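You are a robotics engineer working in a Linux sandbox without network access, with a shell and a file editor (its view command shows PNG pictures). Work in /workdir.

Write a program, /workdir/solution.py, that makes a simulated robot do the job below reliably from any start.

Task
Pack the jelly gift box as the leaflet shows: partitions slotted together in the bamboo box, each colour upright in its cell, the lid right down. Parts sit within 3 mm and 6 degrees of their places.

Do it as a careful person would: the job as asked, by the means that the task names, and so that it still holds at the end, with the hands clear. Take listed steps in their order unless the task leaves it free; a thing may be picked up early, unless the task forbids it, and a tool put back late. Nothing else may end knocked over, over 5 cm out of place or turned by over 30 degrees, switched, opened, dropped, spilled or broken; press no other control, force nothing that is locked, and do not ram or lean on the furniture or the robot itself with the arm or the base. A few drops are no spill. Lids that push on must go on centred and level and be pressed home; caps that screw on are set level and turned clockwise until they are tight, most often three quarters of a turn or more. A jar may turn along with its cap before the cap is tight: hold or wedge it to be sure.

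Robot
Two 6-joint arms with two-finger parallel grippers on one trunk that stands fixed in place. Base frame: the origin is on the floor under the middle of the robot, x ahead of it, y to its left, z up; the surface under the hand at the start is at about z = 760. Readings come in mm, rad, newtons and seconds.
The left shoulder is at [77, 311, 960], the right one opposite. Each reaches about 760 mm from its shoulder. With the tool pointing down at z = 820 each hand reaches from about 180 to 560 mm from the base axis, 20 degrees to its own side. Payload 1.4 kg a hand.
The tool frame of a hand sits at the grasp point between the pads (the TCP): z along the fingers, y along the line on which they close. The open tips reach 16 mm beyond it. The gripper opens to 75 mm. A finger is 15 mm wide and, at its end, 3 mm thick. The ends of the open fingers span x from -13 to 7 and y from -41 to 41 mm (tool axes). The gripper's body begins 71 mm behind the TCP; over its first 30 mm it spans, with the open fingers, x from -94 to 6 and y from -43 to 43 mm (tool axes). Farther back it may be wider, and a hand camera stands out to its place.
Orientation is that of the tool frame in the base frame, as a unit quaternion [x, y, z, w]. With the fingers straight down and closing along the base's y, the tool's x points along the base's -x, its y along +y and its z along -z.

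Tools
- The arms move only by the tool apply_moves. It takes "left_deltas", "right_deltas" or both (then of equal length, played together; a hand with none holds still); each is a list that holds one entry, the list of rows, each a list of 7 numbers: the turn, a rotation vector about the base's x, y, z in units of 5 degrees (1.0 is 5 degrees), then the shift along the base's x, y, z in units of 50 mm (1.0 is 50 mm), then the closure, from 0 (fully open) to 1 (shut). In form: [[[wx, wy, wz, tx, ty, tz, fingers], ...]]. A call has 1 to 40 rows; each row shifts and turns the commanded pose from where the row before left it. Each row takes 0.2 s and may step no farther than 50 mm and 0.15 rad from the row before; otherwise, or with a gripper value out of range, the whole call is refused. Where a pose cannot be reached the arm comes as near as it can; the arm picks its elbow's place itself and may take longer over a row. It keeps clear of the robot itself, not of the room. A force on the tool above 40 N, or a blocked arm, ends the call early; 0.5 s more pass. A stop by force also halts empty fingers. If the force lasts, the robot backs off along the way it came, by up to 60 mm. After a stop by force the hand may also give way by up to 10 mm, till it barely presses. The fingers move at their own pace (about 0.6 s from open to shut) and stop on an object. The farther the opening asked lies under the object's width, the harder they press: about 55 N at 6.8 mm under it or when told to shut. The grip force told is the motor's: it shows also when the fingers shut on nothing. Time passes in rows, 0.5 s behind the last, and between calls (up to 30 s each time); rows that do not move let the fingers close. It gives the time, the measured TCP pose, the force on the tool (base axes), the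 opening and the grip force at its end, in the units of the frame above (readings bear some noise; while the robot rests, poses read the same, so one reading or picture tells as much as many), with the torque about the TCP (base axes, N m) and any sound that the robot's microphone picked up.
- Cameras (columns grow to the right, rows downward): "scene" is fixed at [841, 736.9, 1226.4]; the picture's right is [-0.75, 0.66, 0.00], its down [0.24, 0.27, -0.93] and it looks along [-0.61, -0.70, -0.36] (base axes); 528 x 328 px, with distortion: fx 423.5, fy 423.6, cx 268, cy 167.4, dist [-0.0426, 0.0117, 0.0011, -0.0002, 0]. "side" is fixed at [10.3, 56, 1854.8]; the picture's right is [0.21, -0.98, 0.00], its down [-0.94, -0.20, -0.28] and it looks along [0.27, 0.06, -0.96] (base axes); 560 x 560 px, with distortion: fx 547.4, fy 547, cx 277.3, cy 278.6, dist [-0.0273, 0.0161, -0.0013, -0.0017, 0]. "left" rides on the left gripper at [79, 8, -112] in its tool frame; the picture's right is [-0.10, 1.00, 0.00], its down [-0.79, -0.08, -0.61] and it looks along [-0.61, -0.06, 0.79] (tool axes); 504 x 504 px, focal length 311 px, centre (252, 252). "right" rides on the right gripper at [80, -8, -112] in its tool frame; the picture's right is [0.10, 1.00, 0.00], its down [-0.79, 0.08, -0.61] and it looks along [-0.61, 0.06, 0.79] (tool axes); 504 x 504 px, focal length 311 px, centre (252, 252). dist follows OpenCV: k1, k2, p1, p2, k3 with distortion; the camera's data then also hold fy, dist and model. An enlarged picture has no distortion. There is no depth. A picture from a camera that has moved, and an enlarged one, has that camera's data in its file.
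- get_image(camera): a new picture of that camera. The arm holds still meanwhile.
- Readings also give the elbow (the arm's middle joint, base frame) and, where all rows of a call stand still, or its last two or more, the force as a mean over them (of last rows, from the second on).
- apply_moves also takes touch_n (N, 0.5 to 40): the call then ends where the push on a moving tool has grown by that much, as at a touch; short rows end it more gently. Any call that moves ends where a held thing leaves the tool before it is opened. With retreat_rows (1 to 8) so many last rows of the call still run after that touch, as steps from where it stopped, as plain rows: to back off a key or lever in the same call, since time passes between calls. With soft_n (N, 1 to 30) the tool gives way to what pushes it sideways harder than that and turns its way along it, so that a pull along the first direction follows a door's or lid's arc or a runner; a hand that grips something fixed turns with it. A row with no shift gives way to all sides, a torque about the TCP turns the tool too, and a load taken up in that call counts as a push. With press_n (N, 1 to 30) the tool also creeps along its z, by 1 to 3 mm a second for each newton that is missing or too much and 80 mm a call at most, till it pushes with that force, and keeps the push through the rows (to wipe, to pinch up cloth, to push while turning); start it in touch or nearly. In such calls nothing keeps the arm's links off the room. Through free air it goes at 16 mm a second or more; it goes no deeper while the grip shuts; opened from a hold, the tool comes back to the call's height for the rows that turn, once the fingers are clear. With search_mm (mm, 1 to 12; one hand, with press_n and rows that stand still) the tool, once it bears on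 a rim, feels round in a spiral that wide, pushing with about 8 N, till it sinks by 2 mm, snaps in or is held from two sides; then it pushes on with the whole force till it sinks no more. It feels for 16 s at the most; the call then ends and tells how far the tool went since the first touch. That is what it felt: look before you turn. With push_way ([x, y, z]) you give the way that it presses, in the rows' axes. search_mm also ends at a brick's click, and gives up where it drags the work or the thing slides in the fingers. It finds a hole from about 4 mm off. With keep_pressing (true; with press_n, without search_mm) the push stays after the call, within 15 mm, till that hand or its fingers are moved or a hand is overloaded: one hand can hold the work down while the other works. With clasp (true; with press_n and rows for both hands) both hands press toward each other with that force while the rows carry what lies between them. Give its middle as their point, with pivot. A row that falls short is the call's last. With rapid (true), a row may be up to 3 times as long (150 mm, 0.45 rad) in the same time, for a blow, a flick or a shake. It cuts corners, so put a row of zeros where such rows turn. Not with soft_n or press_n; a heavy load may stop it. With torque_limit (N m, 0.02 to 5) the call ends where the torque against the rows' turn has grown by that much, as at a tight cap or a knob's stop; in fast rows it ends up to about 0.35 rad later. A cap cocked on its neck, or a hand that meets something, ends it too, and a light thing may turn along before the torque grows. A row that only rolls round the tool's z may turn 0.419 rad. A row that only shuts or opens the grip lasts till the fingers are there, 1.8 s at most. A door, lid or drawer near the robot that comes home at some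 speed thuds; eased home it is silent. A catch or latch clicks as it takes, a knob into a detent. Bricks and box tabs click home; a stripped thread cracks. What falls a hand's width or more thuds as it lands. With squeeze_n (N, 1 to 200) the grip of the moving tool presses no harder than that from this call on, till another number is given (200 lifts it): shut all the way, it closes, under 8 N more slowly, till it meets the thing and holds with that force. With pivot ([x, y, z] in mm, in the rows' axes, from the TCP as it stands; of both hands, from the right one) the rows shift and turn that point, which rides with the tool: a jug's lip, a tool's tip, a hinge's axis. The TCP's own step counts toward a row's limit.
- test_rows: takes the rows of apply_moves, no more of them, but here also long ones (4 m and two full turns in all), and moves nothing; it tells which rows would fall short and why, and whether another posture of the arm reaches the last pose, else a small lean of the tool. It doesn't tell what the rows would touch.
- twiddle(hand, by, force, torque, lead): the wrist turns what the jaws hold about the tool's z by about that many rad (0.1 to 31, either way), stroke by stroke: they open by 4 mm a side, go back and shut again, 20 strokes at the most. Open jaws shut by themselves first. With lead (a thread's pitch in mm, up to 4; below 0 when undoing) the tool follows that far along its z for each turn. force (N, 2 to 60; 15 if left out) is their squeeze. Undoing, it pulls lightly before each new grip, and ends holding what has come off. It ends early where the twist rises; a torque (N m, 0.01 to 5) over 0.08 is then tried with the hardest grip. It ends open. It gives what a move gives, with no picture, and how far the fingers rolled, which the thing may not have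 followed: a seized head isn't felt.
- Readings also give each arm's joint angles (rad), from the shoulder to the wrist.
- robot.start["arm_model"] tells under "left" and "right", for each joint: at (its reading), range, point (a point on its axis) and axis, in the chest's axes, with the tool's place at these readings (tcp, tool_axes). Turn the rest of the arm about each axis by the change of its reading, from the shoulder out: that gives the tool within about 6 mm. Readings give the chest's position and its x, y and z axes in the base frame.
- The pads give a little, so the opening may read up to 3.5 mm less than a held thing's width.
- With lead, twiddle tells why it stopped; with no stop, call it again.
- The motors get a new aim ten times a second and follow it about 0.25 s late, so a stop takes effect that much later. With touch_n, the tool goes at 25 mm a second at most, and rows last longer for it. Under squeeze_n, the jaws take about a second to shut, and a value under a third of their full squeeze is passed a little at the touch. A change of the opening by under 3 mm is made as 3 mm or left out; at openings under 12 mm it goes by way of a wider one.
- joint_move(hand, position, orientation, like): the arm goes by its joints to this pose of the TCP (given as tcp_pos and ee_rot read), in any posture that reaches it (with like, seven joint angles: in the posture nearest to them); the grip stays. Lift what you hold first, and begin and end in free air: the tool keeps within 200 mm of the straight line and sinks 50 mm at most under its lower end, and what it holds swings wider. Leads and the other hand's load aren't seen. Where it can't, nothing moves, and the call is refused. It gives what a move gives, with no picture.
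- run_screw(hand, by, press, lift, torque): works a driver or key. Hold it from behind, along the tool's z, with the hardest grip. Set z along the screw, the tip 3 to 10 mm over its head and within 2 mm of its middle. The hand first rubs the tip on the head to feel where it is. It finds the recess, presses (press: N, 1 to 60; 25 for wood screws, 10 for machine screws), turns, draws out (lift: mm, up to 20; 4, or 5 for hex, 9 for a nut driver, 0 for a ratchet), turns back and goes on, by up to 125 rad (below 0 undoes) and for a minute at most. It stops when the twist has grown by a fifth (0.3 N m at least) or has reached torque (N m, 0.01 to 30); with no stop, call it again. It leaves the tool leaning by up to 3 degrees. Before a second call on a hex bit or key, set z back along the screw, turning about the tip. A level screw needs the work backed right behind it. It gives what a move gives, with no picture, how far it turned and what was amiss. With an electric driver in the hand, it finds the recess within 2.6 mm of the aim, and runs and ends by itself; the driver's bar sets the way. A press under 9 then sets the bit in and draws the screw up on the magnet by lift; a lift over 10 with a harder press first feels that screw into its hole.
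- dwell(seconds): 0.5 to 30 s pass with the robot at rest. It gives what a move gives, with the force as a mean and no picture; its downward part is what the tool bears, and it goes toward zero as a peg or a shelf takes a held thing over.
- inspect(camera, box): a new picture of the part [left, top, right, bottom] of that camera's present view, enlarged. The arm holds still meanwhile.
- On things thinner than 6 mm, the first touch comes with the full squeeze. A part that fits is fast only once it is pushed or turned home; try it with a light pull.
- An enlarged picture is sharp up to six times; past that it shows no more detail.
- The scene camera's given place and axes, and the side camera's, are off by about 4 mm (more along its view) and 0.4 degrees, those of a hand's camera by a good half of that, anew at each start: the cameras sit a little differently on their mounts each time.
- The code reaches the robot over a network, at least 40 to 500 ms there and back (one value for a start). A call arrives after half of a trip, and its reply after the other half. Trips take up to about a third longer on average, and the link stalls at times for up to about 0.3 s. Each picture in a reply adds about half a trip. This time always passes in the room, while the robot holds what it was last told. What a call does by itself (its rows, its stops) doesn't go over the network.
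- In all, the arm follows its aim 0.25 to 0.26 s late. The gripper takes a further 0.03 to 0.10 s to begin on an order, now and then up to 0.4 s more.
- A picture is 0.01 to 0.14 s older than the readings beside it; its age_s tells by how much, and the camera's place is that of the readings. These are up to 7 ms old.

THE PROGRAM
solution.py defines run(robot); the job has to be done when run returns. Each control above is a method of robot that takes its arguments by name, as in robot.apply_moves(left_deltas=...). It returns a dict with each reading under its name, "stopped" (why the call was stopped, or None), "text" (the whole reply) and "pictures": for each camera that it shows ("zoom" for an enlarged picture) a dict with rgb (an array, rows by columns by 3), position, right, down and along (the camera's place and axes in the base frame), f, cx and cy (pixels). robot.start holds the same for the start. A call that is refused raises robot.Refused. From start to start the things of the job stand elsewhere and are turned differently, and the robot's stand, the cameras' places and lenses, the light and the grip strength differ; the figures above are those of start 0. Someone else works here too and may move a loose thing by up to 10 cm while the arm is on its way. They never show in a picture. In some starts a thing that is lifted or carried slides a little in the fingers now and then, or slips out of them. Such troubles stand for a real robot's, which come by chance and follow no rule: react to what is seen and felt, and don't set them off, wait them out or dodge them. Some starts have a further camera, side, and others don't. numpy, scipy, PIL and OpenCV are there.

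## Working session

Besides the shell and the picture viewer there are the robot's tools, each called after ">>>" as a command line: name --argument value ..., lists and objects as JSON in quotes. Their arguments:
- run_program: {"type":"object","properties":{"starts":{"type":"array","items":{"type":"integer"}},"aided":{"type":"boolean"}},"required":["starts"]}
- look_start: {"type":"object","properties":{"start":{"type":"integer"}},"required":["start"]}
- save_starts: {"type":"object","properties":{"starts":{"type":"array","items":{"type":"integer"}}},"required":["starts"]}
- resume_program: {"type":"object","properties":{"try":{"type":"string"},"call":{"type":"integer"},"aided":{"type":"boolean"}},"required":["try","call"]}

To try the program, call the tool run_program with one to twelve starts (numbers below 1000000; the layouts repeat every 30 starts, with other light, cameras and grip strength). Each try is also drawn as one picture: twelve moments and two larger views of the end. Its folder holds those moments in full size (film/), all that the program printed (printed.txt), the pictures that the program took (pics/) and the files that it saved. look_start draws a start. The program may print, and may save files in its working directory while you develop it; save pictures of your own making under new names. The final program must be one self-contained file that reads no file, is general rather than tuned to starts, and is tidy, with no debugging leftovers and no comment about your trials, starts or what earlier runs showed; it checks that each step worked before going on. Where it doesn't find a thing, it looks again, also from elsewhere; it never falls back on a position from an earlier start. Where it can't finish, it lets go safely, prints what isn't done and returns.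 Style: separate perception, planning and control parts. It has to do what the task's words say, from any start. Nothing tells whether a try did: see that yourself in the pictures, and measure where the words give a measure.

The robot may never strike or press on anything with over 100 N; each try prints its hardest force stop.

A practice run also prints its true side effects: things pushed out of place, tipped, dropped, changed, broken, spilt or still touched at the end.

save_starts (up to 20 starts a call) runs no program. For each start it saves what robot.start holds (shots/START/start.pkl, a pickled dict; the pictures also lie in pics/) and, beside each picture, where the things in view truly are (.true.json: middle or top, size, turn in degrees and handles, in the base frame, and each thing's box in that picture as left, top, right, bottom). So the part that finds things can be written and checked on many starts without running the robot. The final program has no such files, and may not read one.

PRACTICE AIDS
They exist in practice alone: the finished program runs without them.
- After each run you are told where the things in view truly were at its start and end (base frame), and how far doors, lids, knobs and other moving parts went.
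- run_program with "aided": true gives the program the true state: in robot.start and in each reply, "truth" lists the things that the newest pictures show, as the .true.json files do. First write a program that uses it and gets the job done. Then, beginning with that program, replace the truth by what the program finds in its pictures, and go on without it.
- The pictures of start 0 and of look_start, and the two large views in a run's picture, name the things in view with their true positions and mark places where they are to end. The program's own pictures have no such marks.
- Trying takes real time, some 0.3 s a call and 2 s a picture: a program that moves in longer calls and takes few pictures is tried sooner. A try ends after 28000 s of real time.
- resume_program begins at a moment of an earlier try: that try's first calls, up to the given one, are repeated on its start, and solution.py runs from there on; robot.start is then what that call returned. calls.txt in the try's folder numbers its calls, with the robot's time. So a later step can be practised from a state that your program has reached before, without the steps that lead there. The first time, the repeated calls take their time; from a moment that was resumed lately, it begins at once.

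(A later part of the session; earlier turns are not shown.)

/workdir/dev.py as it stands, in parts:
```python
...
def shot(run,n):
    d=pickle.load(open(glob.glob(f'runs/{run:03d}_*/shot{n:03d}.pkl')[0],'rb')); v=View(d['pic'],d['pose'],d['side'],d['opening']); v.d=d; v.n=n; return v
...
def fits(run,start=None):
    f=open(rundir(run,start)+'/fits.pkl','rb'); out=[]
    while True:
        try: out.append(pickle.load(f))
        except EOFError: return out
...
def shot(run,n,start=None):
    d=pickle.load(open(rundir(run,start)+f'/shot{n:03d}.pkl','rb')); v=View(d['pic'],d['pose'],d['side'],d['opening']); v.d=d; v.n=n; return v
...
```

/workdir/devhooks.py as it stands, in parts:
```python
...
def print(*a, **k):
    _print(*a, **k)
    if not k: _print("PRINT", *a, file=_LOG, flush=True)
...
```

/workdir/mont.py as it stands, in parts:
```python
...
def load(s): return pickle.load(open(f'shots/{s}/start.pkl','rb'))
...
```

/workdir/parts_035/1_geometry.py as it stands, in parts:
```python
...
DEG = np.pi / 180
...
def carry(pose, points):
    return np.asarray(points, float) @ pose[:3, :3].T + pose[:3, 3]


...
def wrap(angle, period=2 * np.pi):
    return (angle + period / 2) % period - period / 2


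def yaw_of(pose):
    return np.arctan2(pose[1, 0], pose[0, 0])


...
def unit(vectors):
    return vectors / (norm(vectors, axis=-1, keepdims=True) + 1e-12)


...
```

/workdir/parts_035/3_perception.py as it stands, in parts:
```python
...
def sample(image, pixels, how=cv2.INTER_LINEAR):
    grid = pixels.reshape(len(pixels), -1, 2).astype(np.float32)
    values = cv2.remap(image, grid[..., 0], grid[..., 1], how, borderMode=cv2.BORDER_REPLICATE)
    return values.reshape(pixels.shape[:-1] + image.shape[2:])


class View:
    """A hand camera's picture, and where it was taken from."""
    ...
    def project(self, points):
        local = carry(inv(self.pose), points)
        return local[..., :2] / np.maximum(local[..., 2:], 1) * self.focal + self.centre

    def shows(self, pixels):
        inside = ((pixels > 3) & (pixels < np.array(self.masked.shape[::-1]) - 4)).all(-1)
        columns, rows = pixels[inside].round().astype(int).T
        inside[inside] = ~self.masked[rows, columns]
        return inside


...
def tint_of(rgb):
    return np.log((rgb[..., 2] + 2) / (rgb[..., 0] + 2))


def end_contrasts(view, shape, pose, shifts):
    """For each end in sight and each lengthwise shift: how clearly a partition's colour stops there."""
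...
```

View /workdir/v/a.png

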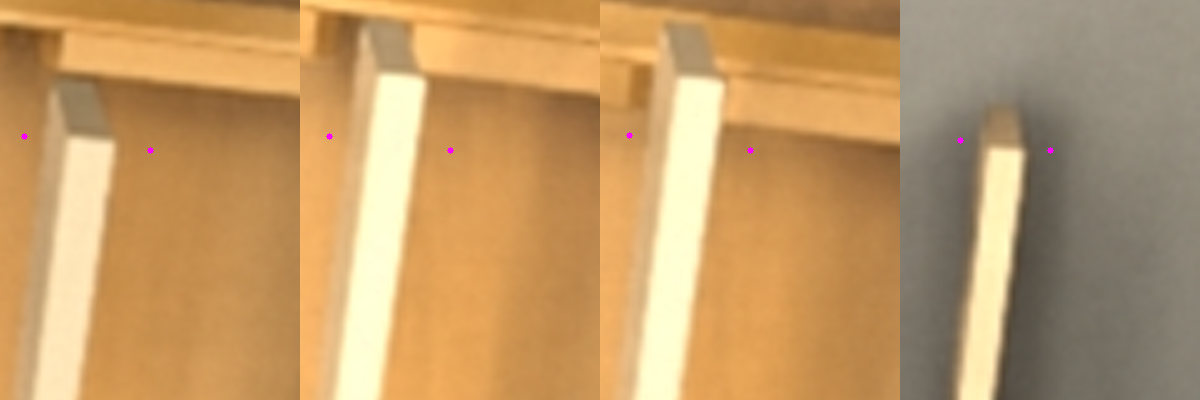

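```bash
cd /workdir && cat > u5.py <<'E'
from dev import *
def at(v,T,P):
    px=v.project(carry(T,np.array(P,float))); return sample(v.rgb,px[:,None])[v.shows(px),0]
for run in (27,29,31,32,34,35):
  for d in sorted(glob.glob(f'runs/{run:03d}_start*'),key=lambda d:int(d.split('start')[1])):
    st=int(d.split('start')[1]); F=[f for f in fits(run,st) if f[1]=='LONG' and f[2][2,3]>830]
    if not F: continue
    f=F[0]; v=shot(run,f[0],st); T=f[2]
    top=np.median(at(v,T,[(x,0,22) for x in range(-98,-62,2)]),0); end=np.median(at(v,T,[(-105.5,0,z) for z in range(6,15)]),0)
    bg=np.median(at(v,T,[(-100,y,22) for y in range(6,20)]),0)
    fing=np.median(v.rgb[400:480,150:350].reshape(-1,3),0); f2=np.median(v.rgb[320:350,200:225].reshape(-1,3),0)
    print(st,top.astype(int),'top %.2f end %.2f bg %.2f body %.2f fing %.2f'%(tint_of(top),tint_of(end),tint_of(bg),tint_of(fing),tint_of(f2)),end.astype(int),fing.astype(int))
E
python u5.py | sort -n -u -k1,1 | cut -c1-110
```

```text
1 [240 220 174] top -0.32 end -0.38 bg -0.77 body -0.18 fing -0.21 [141 126  96] [46 43 38]
2 [235 234 217] top -0.08 end -0.30 bg -0.62 body -0.10 fing -0.15 [166 152 122] [62 59 56]
4 [207 190 154] top -0.29 end -0.38 bg -0.77 body -0.17 fing -0.17 [117 104  80] [30 28 25]
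7 [241 216 169] top -0.35 end -0.42 bg -0.73 body -0.20 fing -0.21 [143 124  94] [36 33 29]
9 [220 216 182] top -0.18 end -0.28 bg -0.68 body -0.08 fing -0.12 [137 127 102] [36 35 33]
10 [218 204 177] top -0.21 end -0.23 bg -0.61 body -0.03 fing -0.03 [126 117 100] [35 34 34]
11 [235 223 186] top -0.23 end -0.27 bg -0.67 body -0.09 fing -0.10 [127 117  96] [34 33 31]
12 [239 229 185] top -0.25 end -0.33 bg -0.78 body -0.16 fing -0.17 [153 142 109] [46 44 39]
13 [220 217 189] top -0.15 end -0.27 bg -0.66 body -0.10 fing -0.11 [144 134 109] [42 41 38]
14 [233 221 187] top -0.22 end -0.30 bg -0.70 body -0.09 fing -0.11 [137 125 101] [44 42 40]
15 [255 255 223] top -0.13 end -0.31 bg -0.69 body -0.15 fing -0.15 [182 168 133] [47 45 40]
16 [235 229 194] top -0.19 end -0.27 bg -0.65 body -0.07 fing -0.08 [141 135 106] [42 42 39]
17 [233 227 191] top -0.19 end -0.22 bg -0.60 body -0.03 fing -0.02 [140 136 112] [38 38 37]
18 [254 248 229] top -0.10 end -0.29 bg -0.65 body -0.11 fing -0.13 [199 180 149] [63 60 56]
19 [254 251 215] top -0.17 end -0.28 bg -0.64 body -0.09 fing -0.10 [163 151 123] [43 41 39]
30 [245 229 191] top -0.24 end -0.29 bg -0.71 body -0.10 fing -0.13 [153 141 114] [41 39 37]
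31 [254 254 217] top -0.16 end -0.28 bg -0.67 body -0.08 fing -0.09 [169 157 127] [49 48 45]
32 [194 190 159] top -0.20 end -0.23 bg -0.59 body -0.02 fing -0.08 [123 119  97] [42 43 41]
33 [232 226 195] top -0.17 end -0.31 bg -0.75 body -0.14 fing -0.16 [138 126 101] [43 40 37]
34 [254 254 223] top -0.13 end -0.33 bg -0.74 body -0.15 fing -0.15 [166 150 119] [49 46 42]
35 [247 224 182] top -0.30 end -0.37 bg -0.76 body -0.16 fing -0.18 [142 124  97] [46 42 39]
36 [254 253 229] top -0.10 end -0.33 bg -0.67 body -0.15 fing -0.16 [206 186 148] [57 54 49]
37 [254 254 253] top -0.00 end -0.21 bg -0.57 body -0.02 fing -0.02 [183 173 147] [50 49 49]
38 [228 220 193] top -0.16 end -0.21 bg -0.61 body -0.02 fing -0.04 [141 132 113] [40 39 39]
39 [254 254 235] top -0.08 end -0.30 bg -0.69 body -0.12 fing -0.12 [182 169 134] [51 49 45]
40 [254 254 237] top -0.07 end -0.32 bg -0.70 body -0.16 fing -0.16 [211 190 152] [58 54 49]
41 [213 201 170] top -0.22 end -0.31 bg -0.68 body -0.13 fing -0.14 [125 112  91] [38 36 33]
42 [254 236 196] top -0.26 end -0.30 bg -0.72 body -0.11 fing -0.12 [142 127 104] [54 50 48]
43 [245 234 196] top -0.22 end -0.34 bg -0.73 body -0.13 fing -0.16 [135 122  95] [38 37 33]
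44 [254 227 180] top -0.34 end -0.50 bg -0.87 body -0.35 fing -0.34 [152 127  91] [45 38 31]
45 [234 225 187] top -0.22 end -0.26 bg -0.65 body -0.05 fing -0.07 [140 132 108] [36 36 34]
46 [205 202 172] top -0.17 end -0.22 bg -0.59 body 0.00 fing 0.00 [122 118  97] [31 32 31]
47 [222 223 195] top -0.13 end -0.18 bg -0.56 body -0.02 fing -0.02 [155 152 129] [44 45 43]
48 [254 255 252] top -0.01 end -0.36 bg -0.69 body -0.20 fing -0.21 [235 208 163] [64 59 52]
49 [225 218 184] top -0.20 end -0.25 bg -0.65 body -0.10 fing -0.07 [157 149 122] [42 41 38]
```

```bash
cd /workdir && cat > u6.py <<'E'
from dev import *
# collect strip pictures with fits near true partitions
D=[]
for run in (29,31,32,34,35):
  for d in sorted(glob.glob(f'runs/{run:03d}_start*')):
    st=int(d.split('start')[1]); seen=set()
    for f in fits(run,st):
        if f[1] in('LONG','SHORT') and f[4]>.65:
            sd=pickle.load(open(d+'/shot%03d.pkl'%f[0],'rb'))
            T=[t for t in sd['truth'] if t['name']==('long' if f[1]=='LONG' else 'short')+' partition']
            if not T: continue
            c=f[2][:3,3]; t=min(T,key=lambda t:norm(c[:2]-t['centre'][:2]))
            e=carry(inv(f[2]),t['centre'])
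            held=c[2]>780
            if abs(e[0])<17 and abs(e[1])<20 and abs(wrap(yaw_of(f[2])-t['yaw']*DEG,np.pi))<.1 and (f[0],tuple(t['centre'])) not in seen:
                seen.add((f[0],tuple(t['centre']))); 
                kind='held' if held else 'box' if c[2]<765.6 and t['centre'][2]==776 else 'far' if sd['pose'][2,3]>990 else 'near'
                if kind!='box' and t['centre'][2]!=776: D.append((run,st,f[0],f[1],f[2],kind,sd['pic'],sd['pose'],sd['side'],sd['opening']))
pickle.dump(D,open('/tmp/strips.pkl','wb')); print(len(D))
E
python u6.py; cat > u7.py <<'E'
from dev import *
D=pickle.load(open('/tmp/strips.pkl','rb'))
def profiles(view,shape,pose,shifts):
    half, steps, out = shape.corners[:, 0].max(), np.arange(-3.75, 4, 0.5), []
    for sign in (1, -1):
        profile = np.array([(half, 0, 0), (half, 0, 20), (half - 2, 0, 22), (half - 7, 0, 22)]) * [sign, 1, 1]
        pixels = view.project(carry(pose, profile)); inward = unit(pixels[3] - pixels[2]); corner = profile[(pixels @ inward).argmin()]
        if view.shows(view.project(carry(pose, [corner + (3 * sign, 0, 0), corner]))).all():
            ends = view.project(carry(pose, corner + np.outer(shifts, (1, 0, 0))))
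            out.append(sample(view.rgb, ends[:, None] + steps[:, None] * inward))
    return out
sh=np.linspace(-6,6,61); P=[]
for run,st,n,nm,T,kind,pic,pose,side,op in D:
    v=View(pic,pose,side,op); v.rgb=pic['rgb'].astype(np.float32); g=v.rgb[400:480,150:350].mean((0,1))
    P.append((run,st,n,kind,profiles(v,globals()[nm],T,sh),g,end_contrasts(v,globals()[nm],T,sh)))
pickle.dump(P,open('/tmp/prof.pkl','wb'))
for kind in('far','near','held'):
    I=[];O=[];B=[]
    for run,st,n,k,pr,g,c in P:
        if k==kind:
            for p in pr:
                q=p[30]/g*g.mean(); I.append(tint_of(q[10:]).mean()); O.append(tint_of(q[:5]).mean()); B.append((q[:5].mean()/g.mean(),q[10:].mean()/g.mean(),p[30][:5].min(-1).mean()))
    pc=lambda a:np.percentile(a,[1,5,25,50,75,95,99],axis=0).T
    print(kind,len(I),'in',pc(I),'out',pc(O)); print(pc(B))
E
python u7.py
```

```text
956
far 752 in [-0.16 -0.14 -0.12 -0.09 -0.03  0.05  0.15] out [-0.08  0.13  0.15  0.16  0.17  0.2   0.33]
[[  2.01   2.33   2.64   2.83   3.05   3.5    3.76]
 [  1.93   3.9    4.47   4.88   5.34   5.95   6.31]
 [ 75.79  85.54 101.32 113.27 129.32 147.32 166.11]]
near 216 in [-0.21 -0.19 -0.16 -0.14 -0.09  0.04  0.15] out [-0.77 -0.12  0.14  0.16  0.17  0.19  0.23]
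[[  1.07   1.94   2.44   2.66   2.92   3.33   3.82]
 [  1.81   2.03   2.31   2.67   3.3    4.94   5.7 ]
 [ 34.68  63.5   87.34 100.95 118.61 147.21 170.49]]
held 454 in [-0.3  -0.26 -0.21 -0.19 -0.17 -0.14 -0.11] out [-1.51 -0.95 -0.65 -0.57 -0.51 -0.08  0.16]
[[  0.46   1.04   2.01   2.75   3.28   3.96   6.47]
 [  2.3    2.52   2.88   3.2    3.5    4.14   4.71]
 [  5.76  22.79  49.8   71.47  92.46 118.93 133.54]]
```

```bash
cd /workdir && wc -l parts/*.py && cat parts/1_geometry.py parts/2_shapes.py
```

```text
  139 parts/1_geometry.py
  162 parts/2_shapes.py
  397 parts/3_perception.py
  255 parts/4_planning.py
  177 parts/5_control.py
  475 parts/6_job.py
 1605 total
"""Packs the jelly gift box: partitions, then cups by colour, then the lid.

Lengths are in mm and angles in radians, unless a name says degrees. A pose is a 4x4 matrix.
The parts of this file: geometry, shapes, perception, planning, control, and the job itself.
"""
from dataclasses import dataclass
from functools import cache
from itertools import islice

import cv2
import numpy as np
from numpy.linalg import inv, norm
from scipy.optimize import least_squares
from scipy.spatial import ConvexHull
from scipy.spatial.transform import Rotation

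DEG = np.pi / 180
TABLE = 760.0


class Trouble(Exception):
    """A step did not come out as planned."""


# ======================================================================================
# Geometry
# ======================================================================================

def frame(rotation=np.eye(3), origin=(0, 0, 0)):
    pose = np.eye(4)
    pose[:3, :3], pose[:3, 3] = rotation, origin
    return pose


def turn(vector):
    return cv2.Rodrigues(np.asarray(vector, float))[0]


def flat(x, y, z, yaw=0.0):
    """A pose that is turned about the vertical only."""
    return frame(turn([0, 0, yaw]), (x, y, z))


def nudge(step):
    """The pose of a shift (first three numbers) and a rotation vector (last three)."""
    return frame(turn(step[3:]), step[:3])


def raised(pose, height):
    return flat(0, 0, height) @ pose


def at_height(pose, z):
    return raised(pose, z - pose[2, 3])


def carry(pose, points):
    return np.asarray(points, float) @ pose[:3, :3].T + pose[:3, 3]


def gap(goal, start):
    """The shift and the rotation vector that lead from start to goal, in their common frame."""
    rotation = cv2.Rodrigues(goal[:3, :3] @ start[:3, :3].T)[0].ravel()
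    return np.concatenate([goal[:3, 3] - start[:3, 3], rotation])


def between(start, goal, part):
    step = gap(goal, start) * part
    return frame(turn(step[3:]) @ start[:3, :3], start[:3, 3] + step[:3])


def wrap(angle, period=2 * np.pi):
    return (angle + period / 2) % period - period / 2


def yaw_of(pose):
    return np.arctan2(pose[1, 0], pose[0, 0])


def tilt_of(pose):
    return np.arccos(np.clip(pose[2, 2], -1, 1))


def levelled(pose):
    return flat(*pose[:3, 3], yaw_of(pose))


def unit(vectors):
    return vectors / (norm(vectors, axis=-1, keepdims=True) + 1e-12)


def hand_pose(point, yaw=0.0, pitch=0.0):
    """Fingers down. At yaw 0 they close along y, with the camera on the -x side; a positive
    pitch swings their tips away from that side."""
    return frame(turn([0, 0, yaw]) @ turn([0, np.pi - pitch, 0]), point)


class Chain:
    """The kinematics of one arm."""

    JOINTS = [0, 1, 3, 4, 5, 6]
    ELBOW, LEAST_BEND = 2, 0.52         # a straighter arm strays from its readings

    def __init__(self, start, side):
        model, chest = start["arm_model"][side], np.array(start["chest position"])
        self.zero = np.array(model["at"])[self.JOINTS]
        self.limits = np.array(model["range"])[self.JOINTS]
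        self.limits[self.ELBOW, 0] = self.LEAST_BEND
        self.points = np.array(model["point"])[self.JOINTS] + chest
        self.axes = unit(np.array(model["axis"])[self.JOINTS])
        axes = Rotation.from_matrix(np.array(model["tool_axes"]).T).as_matrix()
        self.tool = frame(axes, model["tcp"] + chest)

    def links(self, joints):
        """The tool's pose, and each joint's axis and a point on it."""
        rotation, shift, axes, points = np.eye(3), np.zeros(3), [], []
        for axis, point, angle in zip(self.axes, self.points, joints - self.zero):
            axes.append(rotation @ axis)
            points.append(rotation @ point + shift)
            rotation = rotation @ turn(axis * angle)
            shift = points[-1] - rotation @ point
        return frame(rotation, shift) @ self.tool, np.array(axes), np.array(points)

    def pose(self, joints):
        return self.links(joints)[0]

    def solve(self, goal, joints):
        """The joints for a pose, searched from the given ones, and how far they miss it."""
        scale = np.array([1, 1, 1, 200, 200, 200.0])
        for _ in range(25):
            pose, axes, points = self.links(joints)
            error = gap(goal, pose) * scale
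            miss = norm(error)
            if miss < 0.01:
                break
            slope = np.c_[np.cross(axes, pose[:3, 3] - points), axes] * scale
            step = np.linalg.solve(slope @ slope.T + (0.01 + 2 * miss) * np.eye(6), slope @ error)
            joints = np.clip(joints + step * min(1, 0.4 / np.abs(step).max()), *self.limits.T)
        return joints, miss


# ======================================================================================
# Shapes: what the things look like. Each has its origin in the middle of its foot.
# ======================================================================================

FLOOR = 5.0             # the box's floor, over its foot
RIM = 27.0
PITCH = 52.0            # from cell to cell
CUP_HEIGHT = 38.0
STRIP_HEIGHT = 22.0
LID_HEIGHT = 45.3
BOARD = TABLE + 6
TRAY = TABLE + 4

# How an edge shows: only against the background; also as a crease; as the border of a
# coloured face; as a thin bright line; as any strong change of colour.
OUTLINE, CREASE, BORDER, LINE, STEP = range(5)


def block(x, y, z):
    return np.array([[a, b, c] for a in x for b in y for c in z], float)


def circle(radius, z, count):
    angle = np.arange(count) * 2 * np.pi / count
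    return np.c_[radius * np.cos(angle), radius * np.sin(angle), np.full(count, z)]


def segment(kind, start, end, inward=(0, 0, 0), spacing=4.0):
    """Samples of a straight edge, as rows of kind, point, direction and the face's side."""
    start, end = np.array(start, float), np.array(end, float)
    count = max(1, int(norm(end - start) / spacing))
    return [np.r_[kind, start + (end - start) * (i + 0.5) / count, unit(end - start), inward]
            for i in range(count)]


def hoop(kind, radius, z, count):
    return [np.r_[kind, p, -p[1] / radius, p[0] / radius, 0, 0, 0, 0] for p in circle(radius, z, count)]


class Shape:
    """Convex solids that hide what is behind them, and edges to look for in a picture."""

    def __init__(self, solids, edges, outline=None, face=None, proof=(0.65, 6)):
        self.solids, self.edges = solids, np.array(edges)
        self.outline, self.face = outline, face     # the colour channels in which the edges show
        self.proof = proof                          # the share and the number of samples that a fit needs
        self.corners = np.vstack(solids)
        planes = [np.unique(ConvexHull(solid).equations.round(5), axis=0) for solid in solids]
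        most = max(map(len, planes))
        self.planes = np.array([np.resize(p, (most, 4)) for p in planes])
        self.kind, (self.points, self.along, self.inward) = self.edges[:, 0], np.hsplit(self.edges[:, 1:], 3)

    def joined(self, other, pose):
        """This shape with another one fixed to it."""
        spin = frame(pose[:3, :3])
        edges = np.c_[other.kind, carry(pose, other.points), carry(spin, other.along), carry(spin, other.inward)]
        solids = self.solids + [carry(pose, solid) for solid in other.solids]
        return Shape(solids, np.vstack([self.edges, edges]), self.outline, other.face, self.proof)

    def hides(self, eye, points, grown=-0.02):
        """Which points are out of the eye's sight (all in this shape's frame)."""
        normals = self.planes[..., :3].reshape(-1, 3).T
        size = (len(points),) + self.planes.shape[:2]
        room = grown - self.planes[..., 3] - (points @ normals).reshape(size)
        rate = (unit(eye - points) @ normals).reshape(size)
        rate[np.abs(rate) < 1e-9] = 1e-9
        enter = np.where(rate < 0, room / rate, 0.3).max(2)
        leave = np.where(rate > 0, room / rate, 1e9).min(2)
        return (np.maximum(enter, 0.3) < leave).any(1)


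def box_shape():
    """A flange, four walls, and liners that leave grooves between them."""
    flange, outer, inner = (115, 63), (109.6, 57.6), (102.5, 50.5)
    solids, edges = [block((-115, 115), (-63, 63), (2.3, 4.7))], []
    for axis, grooves in ((0, [-PITCH, 0, PITCH]), (1, [0])):
        for sign in (1, -1):
            def at(along, out, z):
                return [along, sign * out, z] if axis == 0 else [sign * out, along, z]

            wall, face = outer[1 - axis], inner[1 - axis]
            profile = [(face + 3.2, 5.4), (wall, 5.4), (wall, 24.1), (wall - 2, RIM), (face + 3.2, RIM)]
            solids.append([at(a, out, z) for a in (1 - outer[axis], outer[axis] - 1) for out, z in profile])
            for size, inset, z in ((flange, 0, 4.7), (flange, 0, 2.3), (outer, 0, 24.1), (outer, 2, RIM)):
                half, out = size[axis] - 4, size[1 - axis] - inset
                edges += segment(OUTLINE, at(-half, out, z), at(half, out, z), spacing=5)
            cuts = [-inner[axis] - 2] + grooves + [inner[axis] + 2]
            for left, right in zip(cuts, cuts[1:]):
                a, b = left + 2, right - 2
                bevel_a, bevel_b = 2 * (left in grooves), 2 * (right in grooves)
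                profile = [(a, 5.4), (b, 5.4), (b, RIM - bevel_b), (b - bevel_b, RIM),
                           (a + bevel_a, RIM), (a, RIM - bevel_a)]
                solids.append([at(u, out, z) for out in (face, face + 3.2) for u, z in profile])
                edges += segment(CREASE, at(a + 3, face, RIM), at(b - 3, face, RIM), spacing=5)
    return Shape([np.array(s, float) for s in solids], edges, outline="wood", proof=(0.6, 40))


def strip_shape(length, slots):
    """A partition. Its top face, broken by the slots that open upward, is the brightest part."""
    half, top, low = length / 2, STRIP_HEIGHT, 10.7
    solids, edges = [block((-half, half), (-1.5, 1.5), (0, low))], []
    cuts = [-half - 2] + slots + [half + 2]
    for left, right in zip(cuts, cuts[1:]):
        a, b = left + 2, right - 2
        profile = [(a, low if left in slots else 0), (a, top - (3 if left in slots else 2)), (a + 2, top),
                   (b - 2, top), (b, top - (3 if right in slots else 2)), (b, low if right in slots else 0)]
        solids.append(np.array([[x, y, z] for x, z in profile for y in (-1.5, 1.5)]))
        for side in (-1, 1):
            edges += segment(BORDER, (a + 3, 1.5 * side, top), (b - 3, 1.5 * side, top), (0, -side, 0))
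    return Shape(solids, edges, face="pale")


def cup_shape(edges, proof):
    solids = [np.vstack([circle(14.5, 0, 16), circle(16, 36, 16)]),
              np.vstack([circle(17.5, 36.5, 16), circle(17.5, CUP_HEIGHT, 16)])]
    return Shape(solids, edges, face="white", proof=proof)


def lid_shape():
    """The lid is clear: only its ribbon and its bow show, and hide what is behind them."""
    solids, edges = [block((-24, 24), (-10, 10), (LID_HEIGHT, 67))], []
    for end in (-1, 1):
        profile = [(10 * end, LID_HEIGHT), (60.5 * end, LID_HEIGHT), (62.3 * end, LID_HEIGHT - 2), (62.3 * end, 1)]
        for a, b in zip(profile, profile[1:]):
            solids.append(np.array([[x, y - end * t, z - t / 2] for x in (-5.9, 5.9) for y, z in (a, b)
                                    for t in (0, 0.3)]))
            edges += segment(OUTLINE, (-4.5, *b), (4.5, *b), spacing=1.5)
            for x in (-5.9, 5.9):
                edges += segment(OUTLINE, (x, *a), (x, *b))
    return Shape(solids, edges, outline="red", proof=(0.5, 20))


BOX, LID = box_shape(), lid_shape()
CUP = cup_shape(hoop(LINE, 15.3, CUP_HEIGHT, 60), (0.65, 12))       # known by the ring printed on its top
SHINY_CUP = cup_shape(hoop(STEP, 17.7, CUP_HEIGHT, 60), (0.8, 12))  # known by its rim, when glare hides the ring
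LONG, SHORT = strip_shape(211, [-PITCH, 0, PITCH]), strip_shape(107, [])


@dataclass(eq=False)
class Thing:
    name: str
    shape: Shape
    pose: np.ndarray = None     # where it was last seen
    seat: np.ndarray = None     # where it belongs, in the box's frame
    colour: str = None
    stop: np.ndarray = None     # where in the box it is, or is being taken to

    def covers(self, point, margin):
        """Whether a point lies over this thing's footprint."""
        return (np.abs(carry(inv(self.pose), point)[:2]) < self.shape.corners[:, :2].max(0) + margin).all()


def packing_list():
    """The leaflet's steps. Seen from above, the box's x runs along its rows from left to right."""
    rows = {PITCH / 2: ("purple", "orange", "green", "red"), -PITCH / 2: ("red", "green", "orange", "purple")}
    parts = [Thing("long partition", LONG, seat=flat(0, 0, FLOOR))]
    parts += [Thing("short partition", SHORT, seat=flat(x, 0, FLOOR, np.pi / 2)) for x in (-PITCH, 0, PITCH)]
    parts += [Thing(row[i] + " cup", CUP, seat=flat((i - 1.5) * PITCH, y, FLOOR), colour=row[i])
              for i in (3, 2, 1, 0) for y, row in rows.items()]
    return parts + [Thing("lid", LID, seat=flat(0, 0, FLOOR))]
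```

```bash
cd /workdir && cat parts/3_perception.py
```

```text
# ======================================================================================
# Perception
# ======================================================================================

# The fingers' outlines in the right hand's picture, shut and fully open.
FINGERS = np.array([
    [[(245, 213), (251, 213), (251, 232), (234, 358), (157, 358), (168, 328), (229, 246)],
     [(257, 214), (262, 215), (274, 252), (310, 305), (345, 360), (248, 360), (253, 232)]],
    [[(167, 205), (174, 207), (174, 232), (155, 358), (15, 358), (43, 315), (138, 240)],
     [(333, 220), (338, 221), (363, 258), (414, 308), (468, 360), (329, 360), (326, 240)]]], float)

CHANNELS = {
    "wood": lambda r, g, b: 0.6 * r + 0.4 * g - b,
    "bright": lambda r, g, b: (r + g + b) / 3,
    "white": lambda r, g, b: np.minimum(np.minimum(r, g), b),
    "pale": lambda r, g, b: np.dstack([b, 1.2 * b - 0.7 * r]),      # against grey, and against wood
    "red": lambda r, g, b: r - (g + b) / 2,
}


def gripper_mask(side, opening, size):
    mask = np.zeros(size, np.uint8)
    for outline in FINGERS[0] + (FINGERS[1] - FINGERS[0]) * opening / 75:
        cv2.fillPoly(mask, [outline.round().astype(np.int32)], 1)
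    mask[358:] = 1
    mask = cv2.dilate(mask, cv2.getStructuringElement(cv2.MORPH_ELLIPSE, (15, 15)))
    return (mask if side == "right" else mask[:, ::-1]) > 0


def sample(image, pixels, how=cv2.INTER_LINEAR):
    grid = pixels.reshape(len(pixels), -1, 2).astype(np.float32)
    values = cv2.remap(image, grid[..., 0], grid[..., 1], how, borderMode=cv2.BORDER_REPLICATE)
    return values.reshape(pixels.shape[:-1] + image.shape[2:])


class View:
    """A hand camera's picture, and where it was taken from."""

    def __init__(self, picture, pose, side, opening):
        self.rgb = picture["rgb"].astype(np.float32)
        self.focal, self.centre = picture["f"], np.array([picture["cx"], picture["cy"]]) - 0.5
        self.pose = pose
        self.masked = gripper_mask(side, opening, self.rgb.shape[:2])

    def channel(self, name):
        return CHANNELS[name](*cv2.split(self.rgb))

    def project(self, points):
        local = carry(inv(self.pose), points)
        return local[..., :2] / np.maximum(local[..., 2:], 1) * self.focal + self.centre

    def shows(self, pixels):
        inside = ((pixels > 3) & (pixels < np.array(self.masked.shape[::-1]) - 4)).all(-1)
        columns, rows = pixels[inside].round().astype(int).T
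        inside[inside] = ~self.masked[rows, columns]
        return inside


class Plan:
    """A view redrawn as a map of the level plane at height z."""

    def __init__(self, view, z, centre, radius, cell):
        steps = np.arange(-radius, radius + cell, cell)
        x, y = np.meshgrid(centre[0] + steps, centre[1] + steps, indexing="ij")
        self.points, self.cell = np.dstack([x, y, np.full_like(x, z)]), cell
        pixels = view.project(self.points)
        self.seen = view.shows(pixels)
        self.rgb = sample(view.rgb, pixels)

    def channel(self, name):
        return CHANNELS[name](*cv2.split(self.rgb))

    def match(self, evidence, pattern, radius, yaws):
        """For each cell, the best agreement of the evidence with a turned pattern, and its yaw."""
        evidence = np.where(self.seen, evidence, 0).astype(np.float32)
        count = int(radius / self.cell)
        x, y = np.mgrid[-count:count + 1, -count:count + 1] * self.cell
        best, best_yaw = np.full(evidence.shape, -np.inf), np.zeros(evidence.shape)
        for yaw in yaws:
            cos, sin = np.cos(yaw), np.sin(yaw)
            kernel = pattern(np.abs(x * cos + y * sin), np.abs(y * cos - x * sin)).astype(np.float32)
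            score = cv2.filter2D(evidence, -1, kernel / np.abs(kernel).sum(), borderType=cv2.BORDER_CONSTANT)
            best_yaw[score > best] = yaw
            best = np.maximum(best, score)
        return best, best_yaw

    def peaks(self, score, least, apart, most):
        """The cells with the highest scores, some way apart."""
        score, found = score.copy(), []
        while len(found) < most and score.max() > least:
            found.append(np.unravel_index(score.argmax(), score.shape))
            score[norm(self.points - self.points[found[-1]], axis=2) < apart] = -np.inf
        return found


def spread(x, y, z, roll_degrees, pitch_degrees, yaw_degrees):
    """How uncertain a pose is, along and about its own axes."""
    return np.array([x, y, z, roll_degrees * DEG, pitch_degrees * DEG, yaw_degrees * DEG])


@dataclass
class Fit:
    pose: np.ndarray
    support: float      # the share of the edge samples in sight that were found
    count: int          # how many were found
    ends: tuple = ()    # of a partition: how clearly each end in sight shows, up to 1


def edge_offsets(image, pixels, normals, reach, response):
    """Searches across edges. Gives how far off each one lies, and how strong it is."""
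    steps = np.arange(-reach - 2, reach + 2.01, 0.5)
    tangents = normals[:, ::-1] * [1, -1]
    grid = (pixels[:, None, None] + steps[:, None, None] * normals[:, None, None]
            + np.array([-1.5, 0, 1.5])[:, None] * tangents[:, None, None])
    strength = response(sample(image, grid, cv2.INTER_CUBIC).mean(2))
    steps = steps[3:-3]
    peak = (strength[:, 1:-1] >= strength[:, :-2]) & (strength[:, 1:-1] > strength[:, 2:])
    score = np.where(peak, strength[:, 1:-1] * np.exp(-0.5 * (steps[1:-1] / reach) ** 2), 0)
    best = score.argmax(1) + 1
    before, top, after = (strength[np.arange(len(pixels)), best + i] for i in (-1, 0, 1))
    fine = np.clip(0.5 * (before - after) / np.minimum(before - 2 * top + after, -1e-6), -1, 1)
    return steps[best] + 0.5 * fine, np.where(score.max(1) > 0, top, 0)


def rise(profile):
    return np.atleast_3d(profile[:, 4:-2] - profile[:, 2:-4]).max(2)


def change(profile):
    return norm(profile[:, 4:-2] - profile[:, 2:-4], axis=2)


def ridge(profile):
    sides = profile[:, :-6], profile[:, 6:]
    return profile[:, 3:-3] - (sides[0] + sides[1]) / 2 - 0.35 * np.abs(sides[0] - sides[1])


def in_sight(view, shape, pose, others):
    """Which of a shape's edge samples the view shows."""
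    eye, world = view.pose[:3, 3], carry(pose, shape.points)
    seen = view.shows(view.project(world)) & ~shape.hides(carry(inv(pose), eye), shape.points)
    for other in others:
        back = inv(other.pose)
        seen[seen] = ~other.shape.hides(carry(back, eye), carry(back, world[seen]), 1.0)
    return seen


def edge_normals(view, pose, points, along, inward):
    """Where edge samples lie in the picture, and the directions across them, toward their faces."""
    pixels = view.project(carry(pose, points))
    normals = unit(view.project(carry(pose, points + 0.1 * along)) - pixels)[:, ::-1] * [1, -1]
    normals[(normals * (view.project(carry(pose, points + 0.1 * inward)) - pixels)).sum(1) < 0] *= -1
    return pixels, normals


def find_edges(view, shape, pose, others, reach):
    """Pairs the shape's edge samples in sight with edges in the picture.

    Gives the samples, the pixels found, the edges' normals and weights from 0 to 1."""
    eye, seen = carry(inv(pose), view.pose[:3, 3]), in_sight(view, shape, pose, others)
    kind, points, along, inward = (values[seen] for values in (shape.kind, shape.points, shape.along, shape.inward))
    rays = unit(points - eye)
    aside = unit(np.cross(rays, along))
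    outline = np.zeros(len(points), bool)
    for sign in (1, -1) if shape.outline else ():
        free = (kind <= CREASE) & ~shape.hides(eye, points + sign * 0.15 * aside + 80 * rays)
        inward[free], outline[free] = -sign * aside[free], True
    pixels, normals = edge_normals(view, pose, points, along, inward)
    offsets, weights = np.zeros(len(points)), np.full(len(points), np.nan)
    coarse = reach > 5
    for chosen, channel, response in ((outline, shape.outline, rise), (kind == BORDER, shape.face, rise),
                                      (kind == LINE, shape.face, ridge),
                                      (kind == STEP, None, lambda profile: change(profile) / 3),
                                      ((kind == CREASE) & ~outline & (reach < 3), None, change)):
        if chosen.any():
            image = view.channel(channel) if channel else view.rgb
            if coarse and channel == "wood":
                image = cv2.GaussianBlur(2 * np.clip(image, -10, 40), (0, 0), 1)
            offsets[chosen], strength = edge_offsets(image, pixels[chosen], normals[chosen], reach, response)
            weights[chosen] = np.clip(strength / 20, 0, 1) ** 2
    used = ~np.isnan(weights)
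    return points[used], (pixels + offsets[:, None] * normals)[used], normals[used], weights[used]


def fit_pose(view, shape, guess, doubt, others=(), reach=8.0, start=None):
    """Moves a shape, held to a guess by the given doubt, onto its edges in the picture."""
    pose = guess if start is None else start
    for reach in [reach / 2 ** i for i in range(6) if reach / 2 ** i > 2.4] + [2.0, 2.0]:
        points, pixels, normals, weights = find_edges(view, shape, pose, others, reach)
        if len(points) < 8:
            return Fit(guess, 1.0, 0)
        for step in range(5):
            seen_as = inv(view.pose) @ pose
            local = carry(seen_as, points)
            misses = ((view.project(carry(pose, points)) - pixels) * normals).sum(1)
            pull = np.c_[normals, -(normals * local[:, :2]).sum(1) / local[:, 2]] * view.focal / local[:, 2:]
            pull = pull @ seen_as[:3, :3]
            slope = np.c_[pull, np.cross(points, pull)]
            trust = weights / (1 + (misses / (reach / 4 if step else reach)) ** 2) ** 2 / (reach / 2)
            drift = gap(inv(guess) @ pose, np.eye(4))
            pose = pose @ nudge(-np.linalg.solve(slope.T @ (slope * trust[:, None]) + np.diag(doubt ** -2.0),
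                                                 slope.T @ (trust * misses) + drift / doubt ** 2))
    found = (np.abs(misses) < 0.9) & (weights > 0.1)
    return Fit(pose, found.mean(), found.sum())


def tint_of(rgb):
    return np.log((rgb[..., 2] + 2) / (rgb[..., 0] + 2))


def end_contrasts(view, shape, pose, shifts):
    """For each end in sight and each lengthwise shift: how clearly a partition's colour stops there."""
    top = view.project(carry(pose, shape.points * [1, 0, 1]))
    tints = tint_of(sample(view.rgb, top[:, None])[view.shows(top), 0])
    tint = np.clip(np.median(tints) if len(tints) else 0, -0.42, -0.2) - 0.02
    half, steps, contrasts = shape.corners[:, 0].max(), np.arange(-3.75, 4, 0.5), []
    for sign in (1, -1):
        profile = np.array([(half, 0, 0), (half, 0, 20), (half - 2, 0, 22), (half - 7, 0, 22)]) * [sign, 1, 1]
        pixels = view.project(carry(pose, profile))
        inward = unit(pixels[3] - pixels[2])
        corner = profile[(pixels @ inward).argmin()]
        if view.shows(view.project(carry(pose, [corner + (3 * sign, 0, 0), corner]))).all():
            ends = view.project(carry(pose, corner + np.outer(shifts, (1, 0, 0))))
            rgb = sample(view.rgb, ends[:, None] + steps[:, None] * inward)
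            alike = np.where(rgb.min(-1) > 205, 1, np.clip(2 - np.abs(tint_of(rgb) - tint) / 0.085, -1, 1))
            contrasts.append((alike * np.sign(steps)).mean(1))
    return contrasts


def fit_strip(view, shape, guess, doubt, others=(), reach=8.0):
    """Like fit_pose. A partition's place along its length is found from where its colour ends."""
    across = np.r_[0.01, doubt[1:]]
    pose = fit_pose(view, shape, guess, across, others, reach).pose
    shifts = np.linspace(-4, 4, 161) * doubt[0]
    contrasts = end_contrasts(view, shape, pose, shifts)
    best = np.argmax(sum(contrasts) - 0.02 * (shifts / doubt[0]) ** 2)
    shift = flat(shifts[best], 0, 0)
    fit = fit_pose(view, shape, guess @ shift, across, others, 2.0, start=pose @ shift)
    fit.ends = tuple(contrast[best] for contrast in contrasts)
    return fit


def fit_shape(view, shape, guess, doubt, others=(), reach=8.0):
    fit = (fit_strip if shape in (LONG, SHORT) and doubt[0] > 1 else fit_pose)(view, shape, guess, doubt, others, reach)
    note(view, shape, fit, guess) #DEV
    return fit


def box_candidates(view, centre, radius):
    """Rough poses of wood-coloured rectangles of the box's size."""
    def pattern(u, v):
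        outside = np.maximum(u - 115, v - 63)
        return (outside < -4) - 1.5 * ((outside > 8) & (outside < 28))

    plan = Plan(view, TABLE + 12, centre, radius + 150, 4.0)
    wood = plan.channel("wood") / (plan.channel("bright") + 10)
    score, yaw = plan.match(np.clip((wood - 0.25) * 10, -1, 1), pattern, 170, np.arange(-180, 0, 4) * DEG)
    return [flat(*plan.points[cell][:2], TABLE, yaw[cell]) for cell in plan.peaks(score, 0.45, 60, 3)]


def strip_candidates(view, shape, centre, radius, z):
    """Rough poses of thin, pale bars of a partition's length."""
    half = shape.corners[:, 0].max()

    def pattern(u, v):
        return ((u < half - 2) * ((v < 1.6) - 0.3 * ((v > 4) & (v < 8)))
                - 1.5 * ((u > half + 3) & (u < half + 16) & (v < 1.6)))

    plan = Plan(view, z + STRIP_HEIGHT, centre, radius + half, 1.5)
    bright = plan.channel("bright")
    pale = (bright - cv2.morphologyEx(bright, cv2.MORPH_OPEN, np.ones((6, 6)))) / 12 - 1.5
    evidence = np.clip(np.minimum(pale, plan.channel("wood") / 5), -1, 1)
    score, yaw = plan.match(evidence, pattern, half + 16, np.arange(-180, 0, 110 / half) * DEG)
    return [flat(*plan.points[cell][:2], z, yaw[cell]) for cell in plan.peaks(score, 0.4, 20, 24)]


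def lid_candidates(view, centre, radius, z):
    """Rough poses of red bands with a bow across their middle."""
    def pattern(u, v):
        return (((u < 5) & (v < 58)) | ((u < 20) & (v < 7))) - 0.4 * ((u > 10) & (u < 24) & (v > 22) & (v < 60))

    plan = Plan(view, z + LID_HEIGHT, centre, radius + 60, 2.0)
    red, green, blue = cv2.split(plan.rgb)
    evidence = np.clip(((red - np.maximum(green, blue)) - 2 * np.abs(green - blue)) / (red + 20) * 10 - 1.5, -1, 1)
    score, yaw = plan.match(evidence, pattern, 66, np.arange(-180, 0, 3) * DEG)
    return [flat(*plan.points[cell][:2], z, yaw[cell]) for cell in plan.peaks(score, 0.5, 40, 3)]


def cup_candidates(view, centre, radius, z):
    """Rough poses of the white rings that are printed on the cups' tops."""
    def pattern(u, v):
        r = np.hypot(u, v)
        return (np.abs(r - 15.3) < 0.7) - 0.5 * (np.abs(r - 12.8) < 0.9)

    plan = Plan(view, z + CUP_HEIGHT, centre, radius + 20, 0.8)
    white = plan.channel("white")
    line = white - cv2.morphologyEx(white, cv2.MORPH_OPEN, np.ones((5, 5)))
    score, _ = plan.match(np.clip(line / 10 - 1, -1, 1), pattern, 17, [0])
    return [flat(*plan.points[cell][:2], z) for cell in plan.peaks(score, 0.35, 25, 16)]


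def cup_colour(view, pose):
    """The name of the colour of a cup's top, or None if it has none."""
    pixels = view.project(carry(pose, np.vstack([circle(r, CUP_HEIGHT, 24) for r in (9, 11, 13)])))
    colour = np.median(sample(view.rgb, pixels[:, None])[view.shows(pixels), 0], axis=0)
    hue, saturation, _ = cv2.cvtColor(colour.reshape(1, 1, 3).astype(np.float32), cv2.COLOR_RGB2HSV)[0, 0]
    names = ((13, "red"), (65, "orange"), (170, "green"), (245, "blue"), (325, "purple"), (361, "red"))
    return next(name for limit, name in names if hue < limit) if saturation > 0.18 else None


def refit(view, shape, guess, doubt, others=(), reach=8.0):
    """The pose of a thing that is close to the guess, or None if the picture does not bear it out."""
    fit = fit_shape(view, shape, guess, doubt, others, reach)
    support, count = shape.proof
    if fit.ends and max(fit.ends) > 0.8:            # a clear end makes up for a top face that hardly shows
        support, count = 0.25, 0
    return fit.pose if fit.support > support and fit.count >= count and max(fit.ends, default=1) > 0.25 else None


def track(view, shape, guess, *doubts):
    """Like refit, with wider and wider doubts; a cup is also looked for by its rim."""
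    for look in (CUP, SHINY_CUP) if shape is CUP else (shape,):
        for doubt, reach in doubts:
            pose = refit(view, look, guess, doubt, (), reach)
            if pose is not None:
                return pose
    return None


def spot(view, shape, centre, radius, z, others=()):
    """All things of a shape that stand upright at about the height z, in full view."""
    if shape is CUP:
        guesses, doubt, reach = cup_candidates(view, centre, radius, z), spread(4, 4, 3, 0.5, 0.5, 0.1), 3
    elif shape is LID:
        guesses, doubt, reach = lid_candidates(view, centre, radius, z), spread(5, 5, 3, 2, 2, 3), 12
    else:
        guesses, doubt, reach = strip_candidates(view, shape, centre, radius, z), spread(3, 3, 2, 0.3, 0.3, 2), 6
    enough, ends = {LONG: (70, 2), SHORT: (42, 2), CUP: (40, 0), LID: (45, 0)}[shape]
    found = []
    for guess in guesses:
        if not any(other.covers(guess[:3, 3], 8) for other in found + list(others)):
            fit = fit_shape(view, shape, guess, doubt, (), reach)
            if fit.count >= enough and sum(end > 0.3 for end in fit.ends) == ends:
                found.append(Thing("", shape, fit.pose, colour=cup_colour(view, fit.pose) if shape is CUP else None))
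    return found


def nearest_cup(view, guess, colour):
    """A guess at a cup's pose, moved onto a cup of that colour close by if one shows; and all cups around."""
    for height in (0, 7, -7):
        cups = spot(view, CUP, guess[:3, 3], 80, guess[2, 3] + height)
        for cup in cups:
            if cup.colour == colour and norm(cup.pose[:2, 3] - guess[:2, 3]) < 22:
                return frame(guess[:3, :3], cup.pose[:3, 3]), cups
    return guess, []


def spot_box(view, centre, support, others=()):
    """The box's pose, when it may be anywhere in the picture, or None if no fit has that support."""
    best = Fit(None, support, 0)
    for guess in box_candidates(view, centre, 200):
        for along in (0, -18, 18):
            fit = fit_shape(view, BOX, guess @ flat(along, 0, 0), spread(20, 20, 20, 5, 5, 5), others, reach=40)
            standing = tilt_of(fit.pose) < 14 * DEG and abs(fit.pose[2, 3] - TABLE) < 50
            if standing and fit.support > best.support and fit.count > BOX.proof[1]:
                best = fit
            if best.support > 0.9:
                break
        if best.support > 0.75:
            break
    return best.pose


def calibrate(arms, sightings, box):
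    """Finds the joints' zero errors, the cameras' mounts and the box, from looks at the box.

    A sighting is an arm, its joint readings, its slack, and the box's pose in its camera.
    Gives the box, the errors of each arm, and how badly each sighting agrees with them."""
    doubt = np.r_[np.full(6, 3 * DEG), spread(2, 2, 2, 0.3, 0.3, 0.3)]
    noise = spread(0.5, 0.5, 0.7, 0.15, 0.15, 0.1)

    def unpack(numbers):
        errors = numbers[4:].reshape(len(arms), 12)
        moved = flat(*numbers[:3]) @ box @ flat(0, 0, 0, numbers[3] * DEG)
        return moved, errors, dict(zip(arms, errors * doubt))

    def misses(numbers):
        pose, errors, of = unpack(numbers)
        seen = [arm.chain.pose(joints + of[arm][:6] + slack) @ arm.design_mount @ nudge(of[arm][6:]) @ local
                for arm, joints, slack, local in sightings]
        return np.r_[np.ravel([gap(s, pose) / noise for s in seen]), errors.ravel(), numbers[2] / 1.0]

    result = least_squares(misses, np.zeros(4 + 12 * len(arms)), loss="soft_l1", f_scale=2.0)
    pose, _, of = unpack(result.x)
    return pose, of, np.sqrt(np.mean(result.fun[:6 * len(sightings)].reshape(-1, 6) ** 2, axis=1))
```

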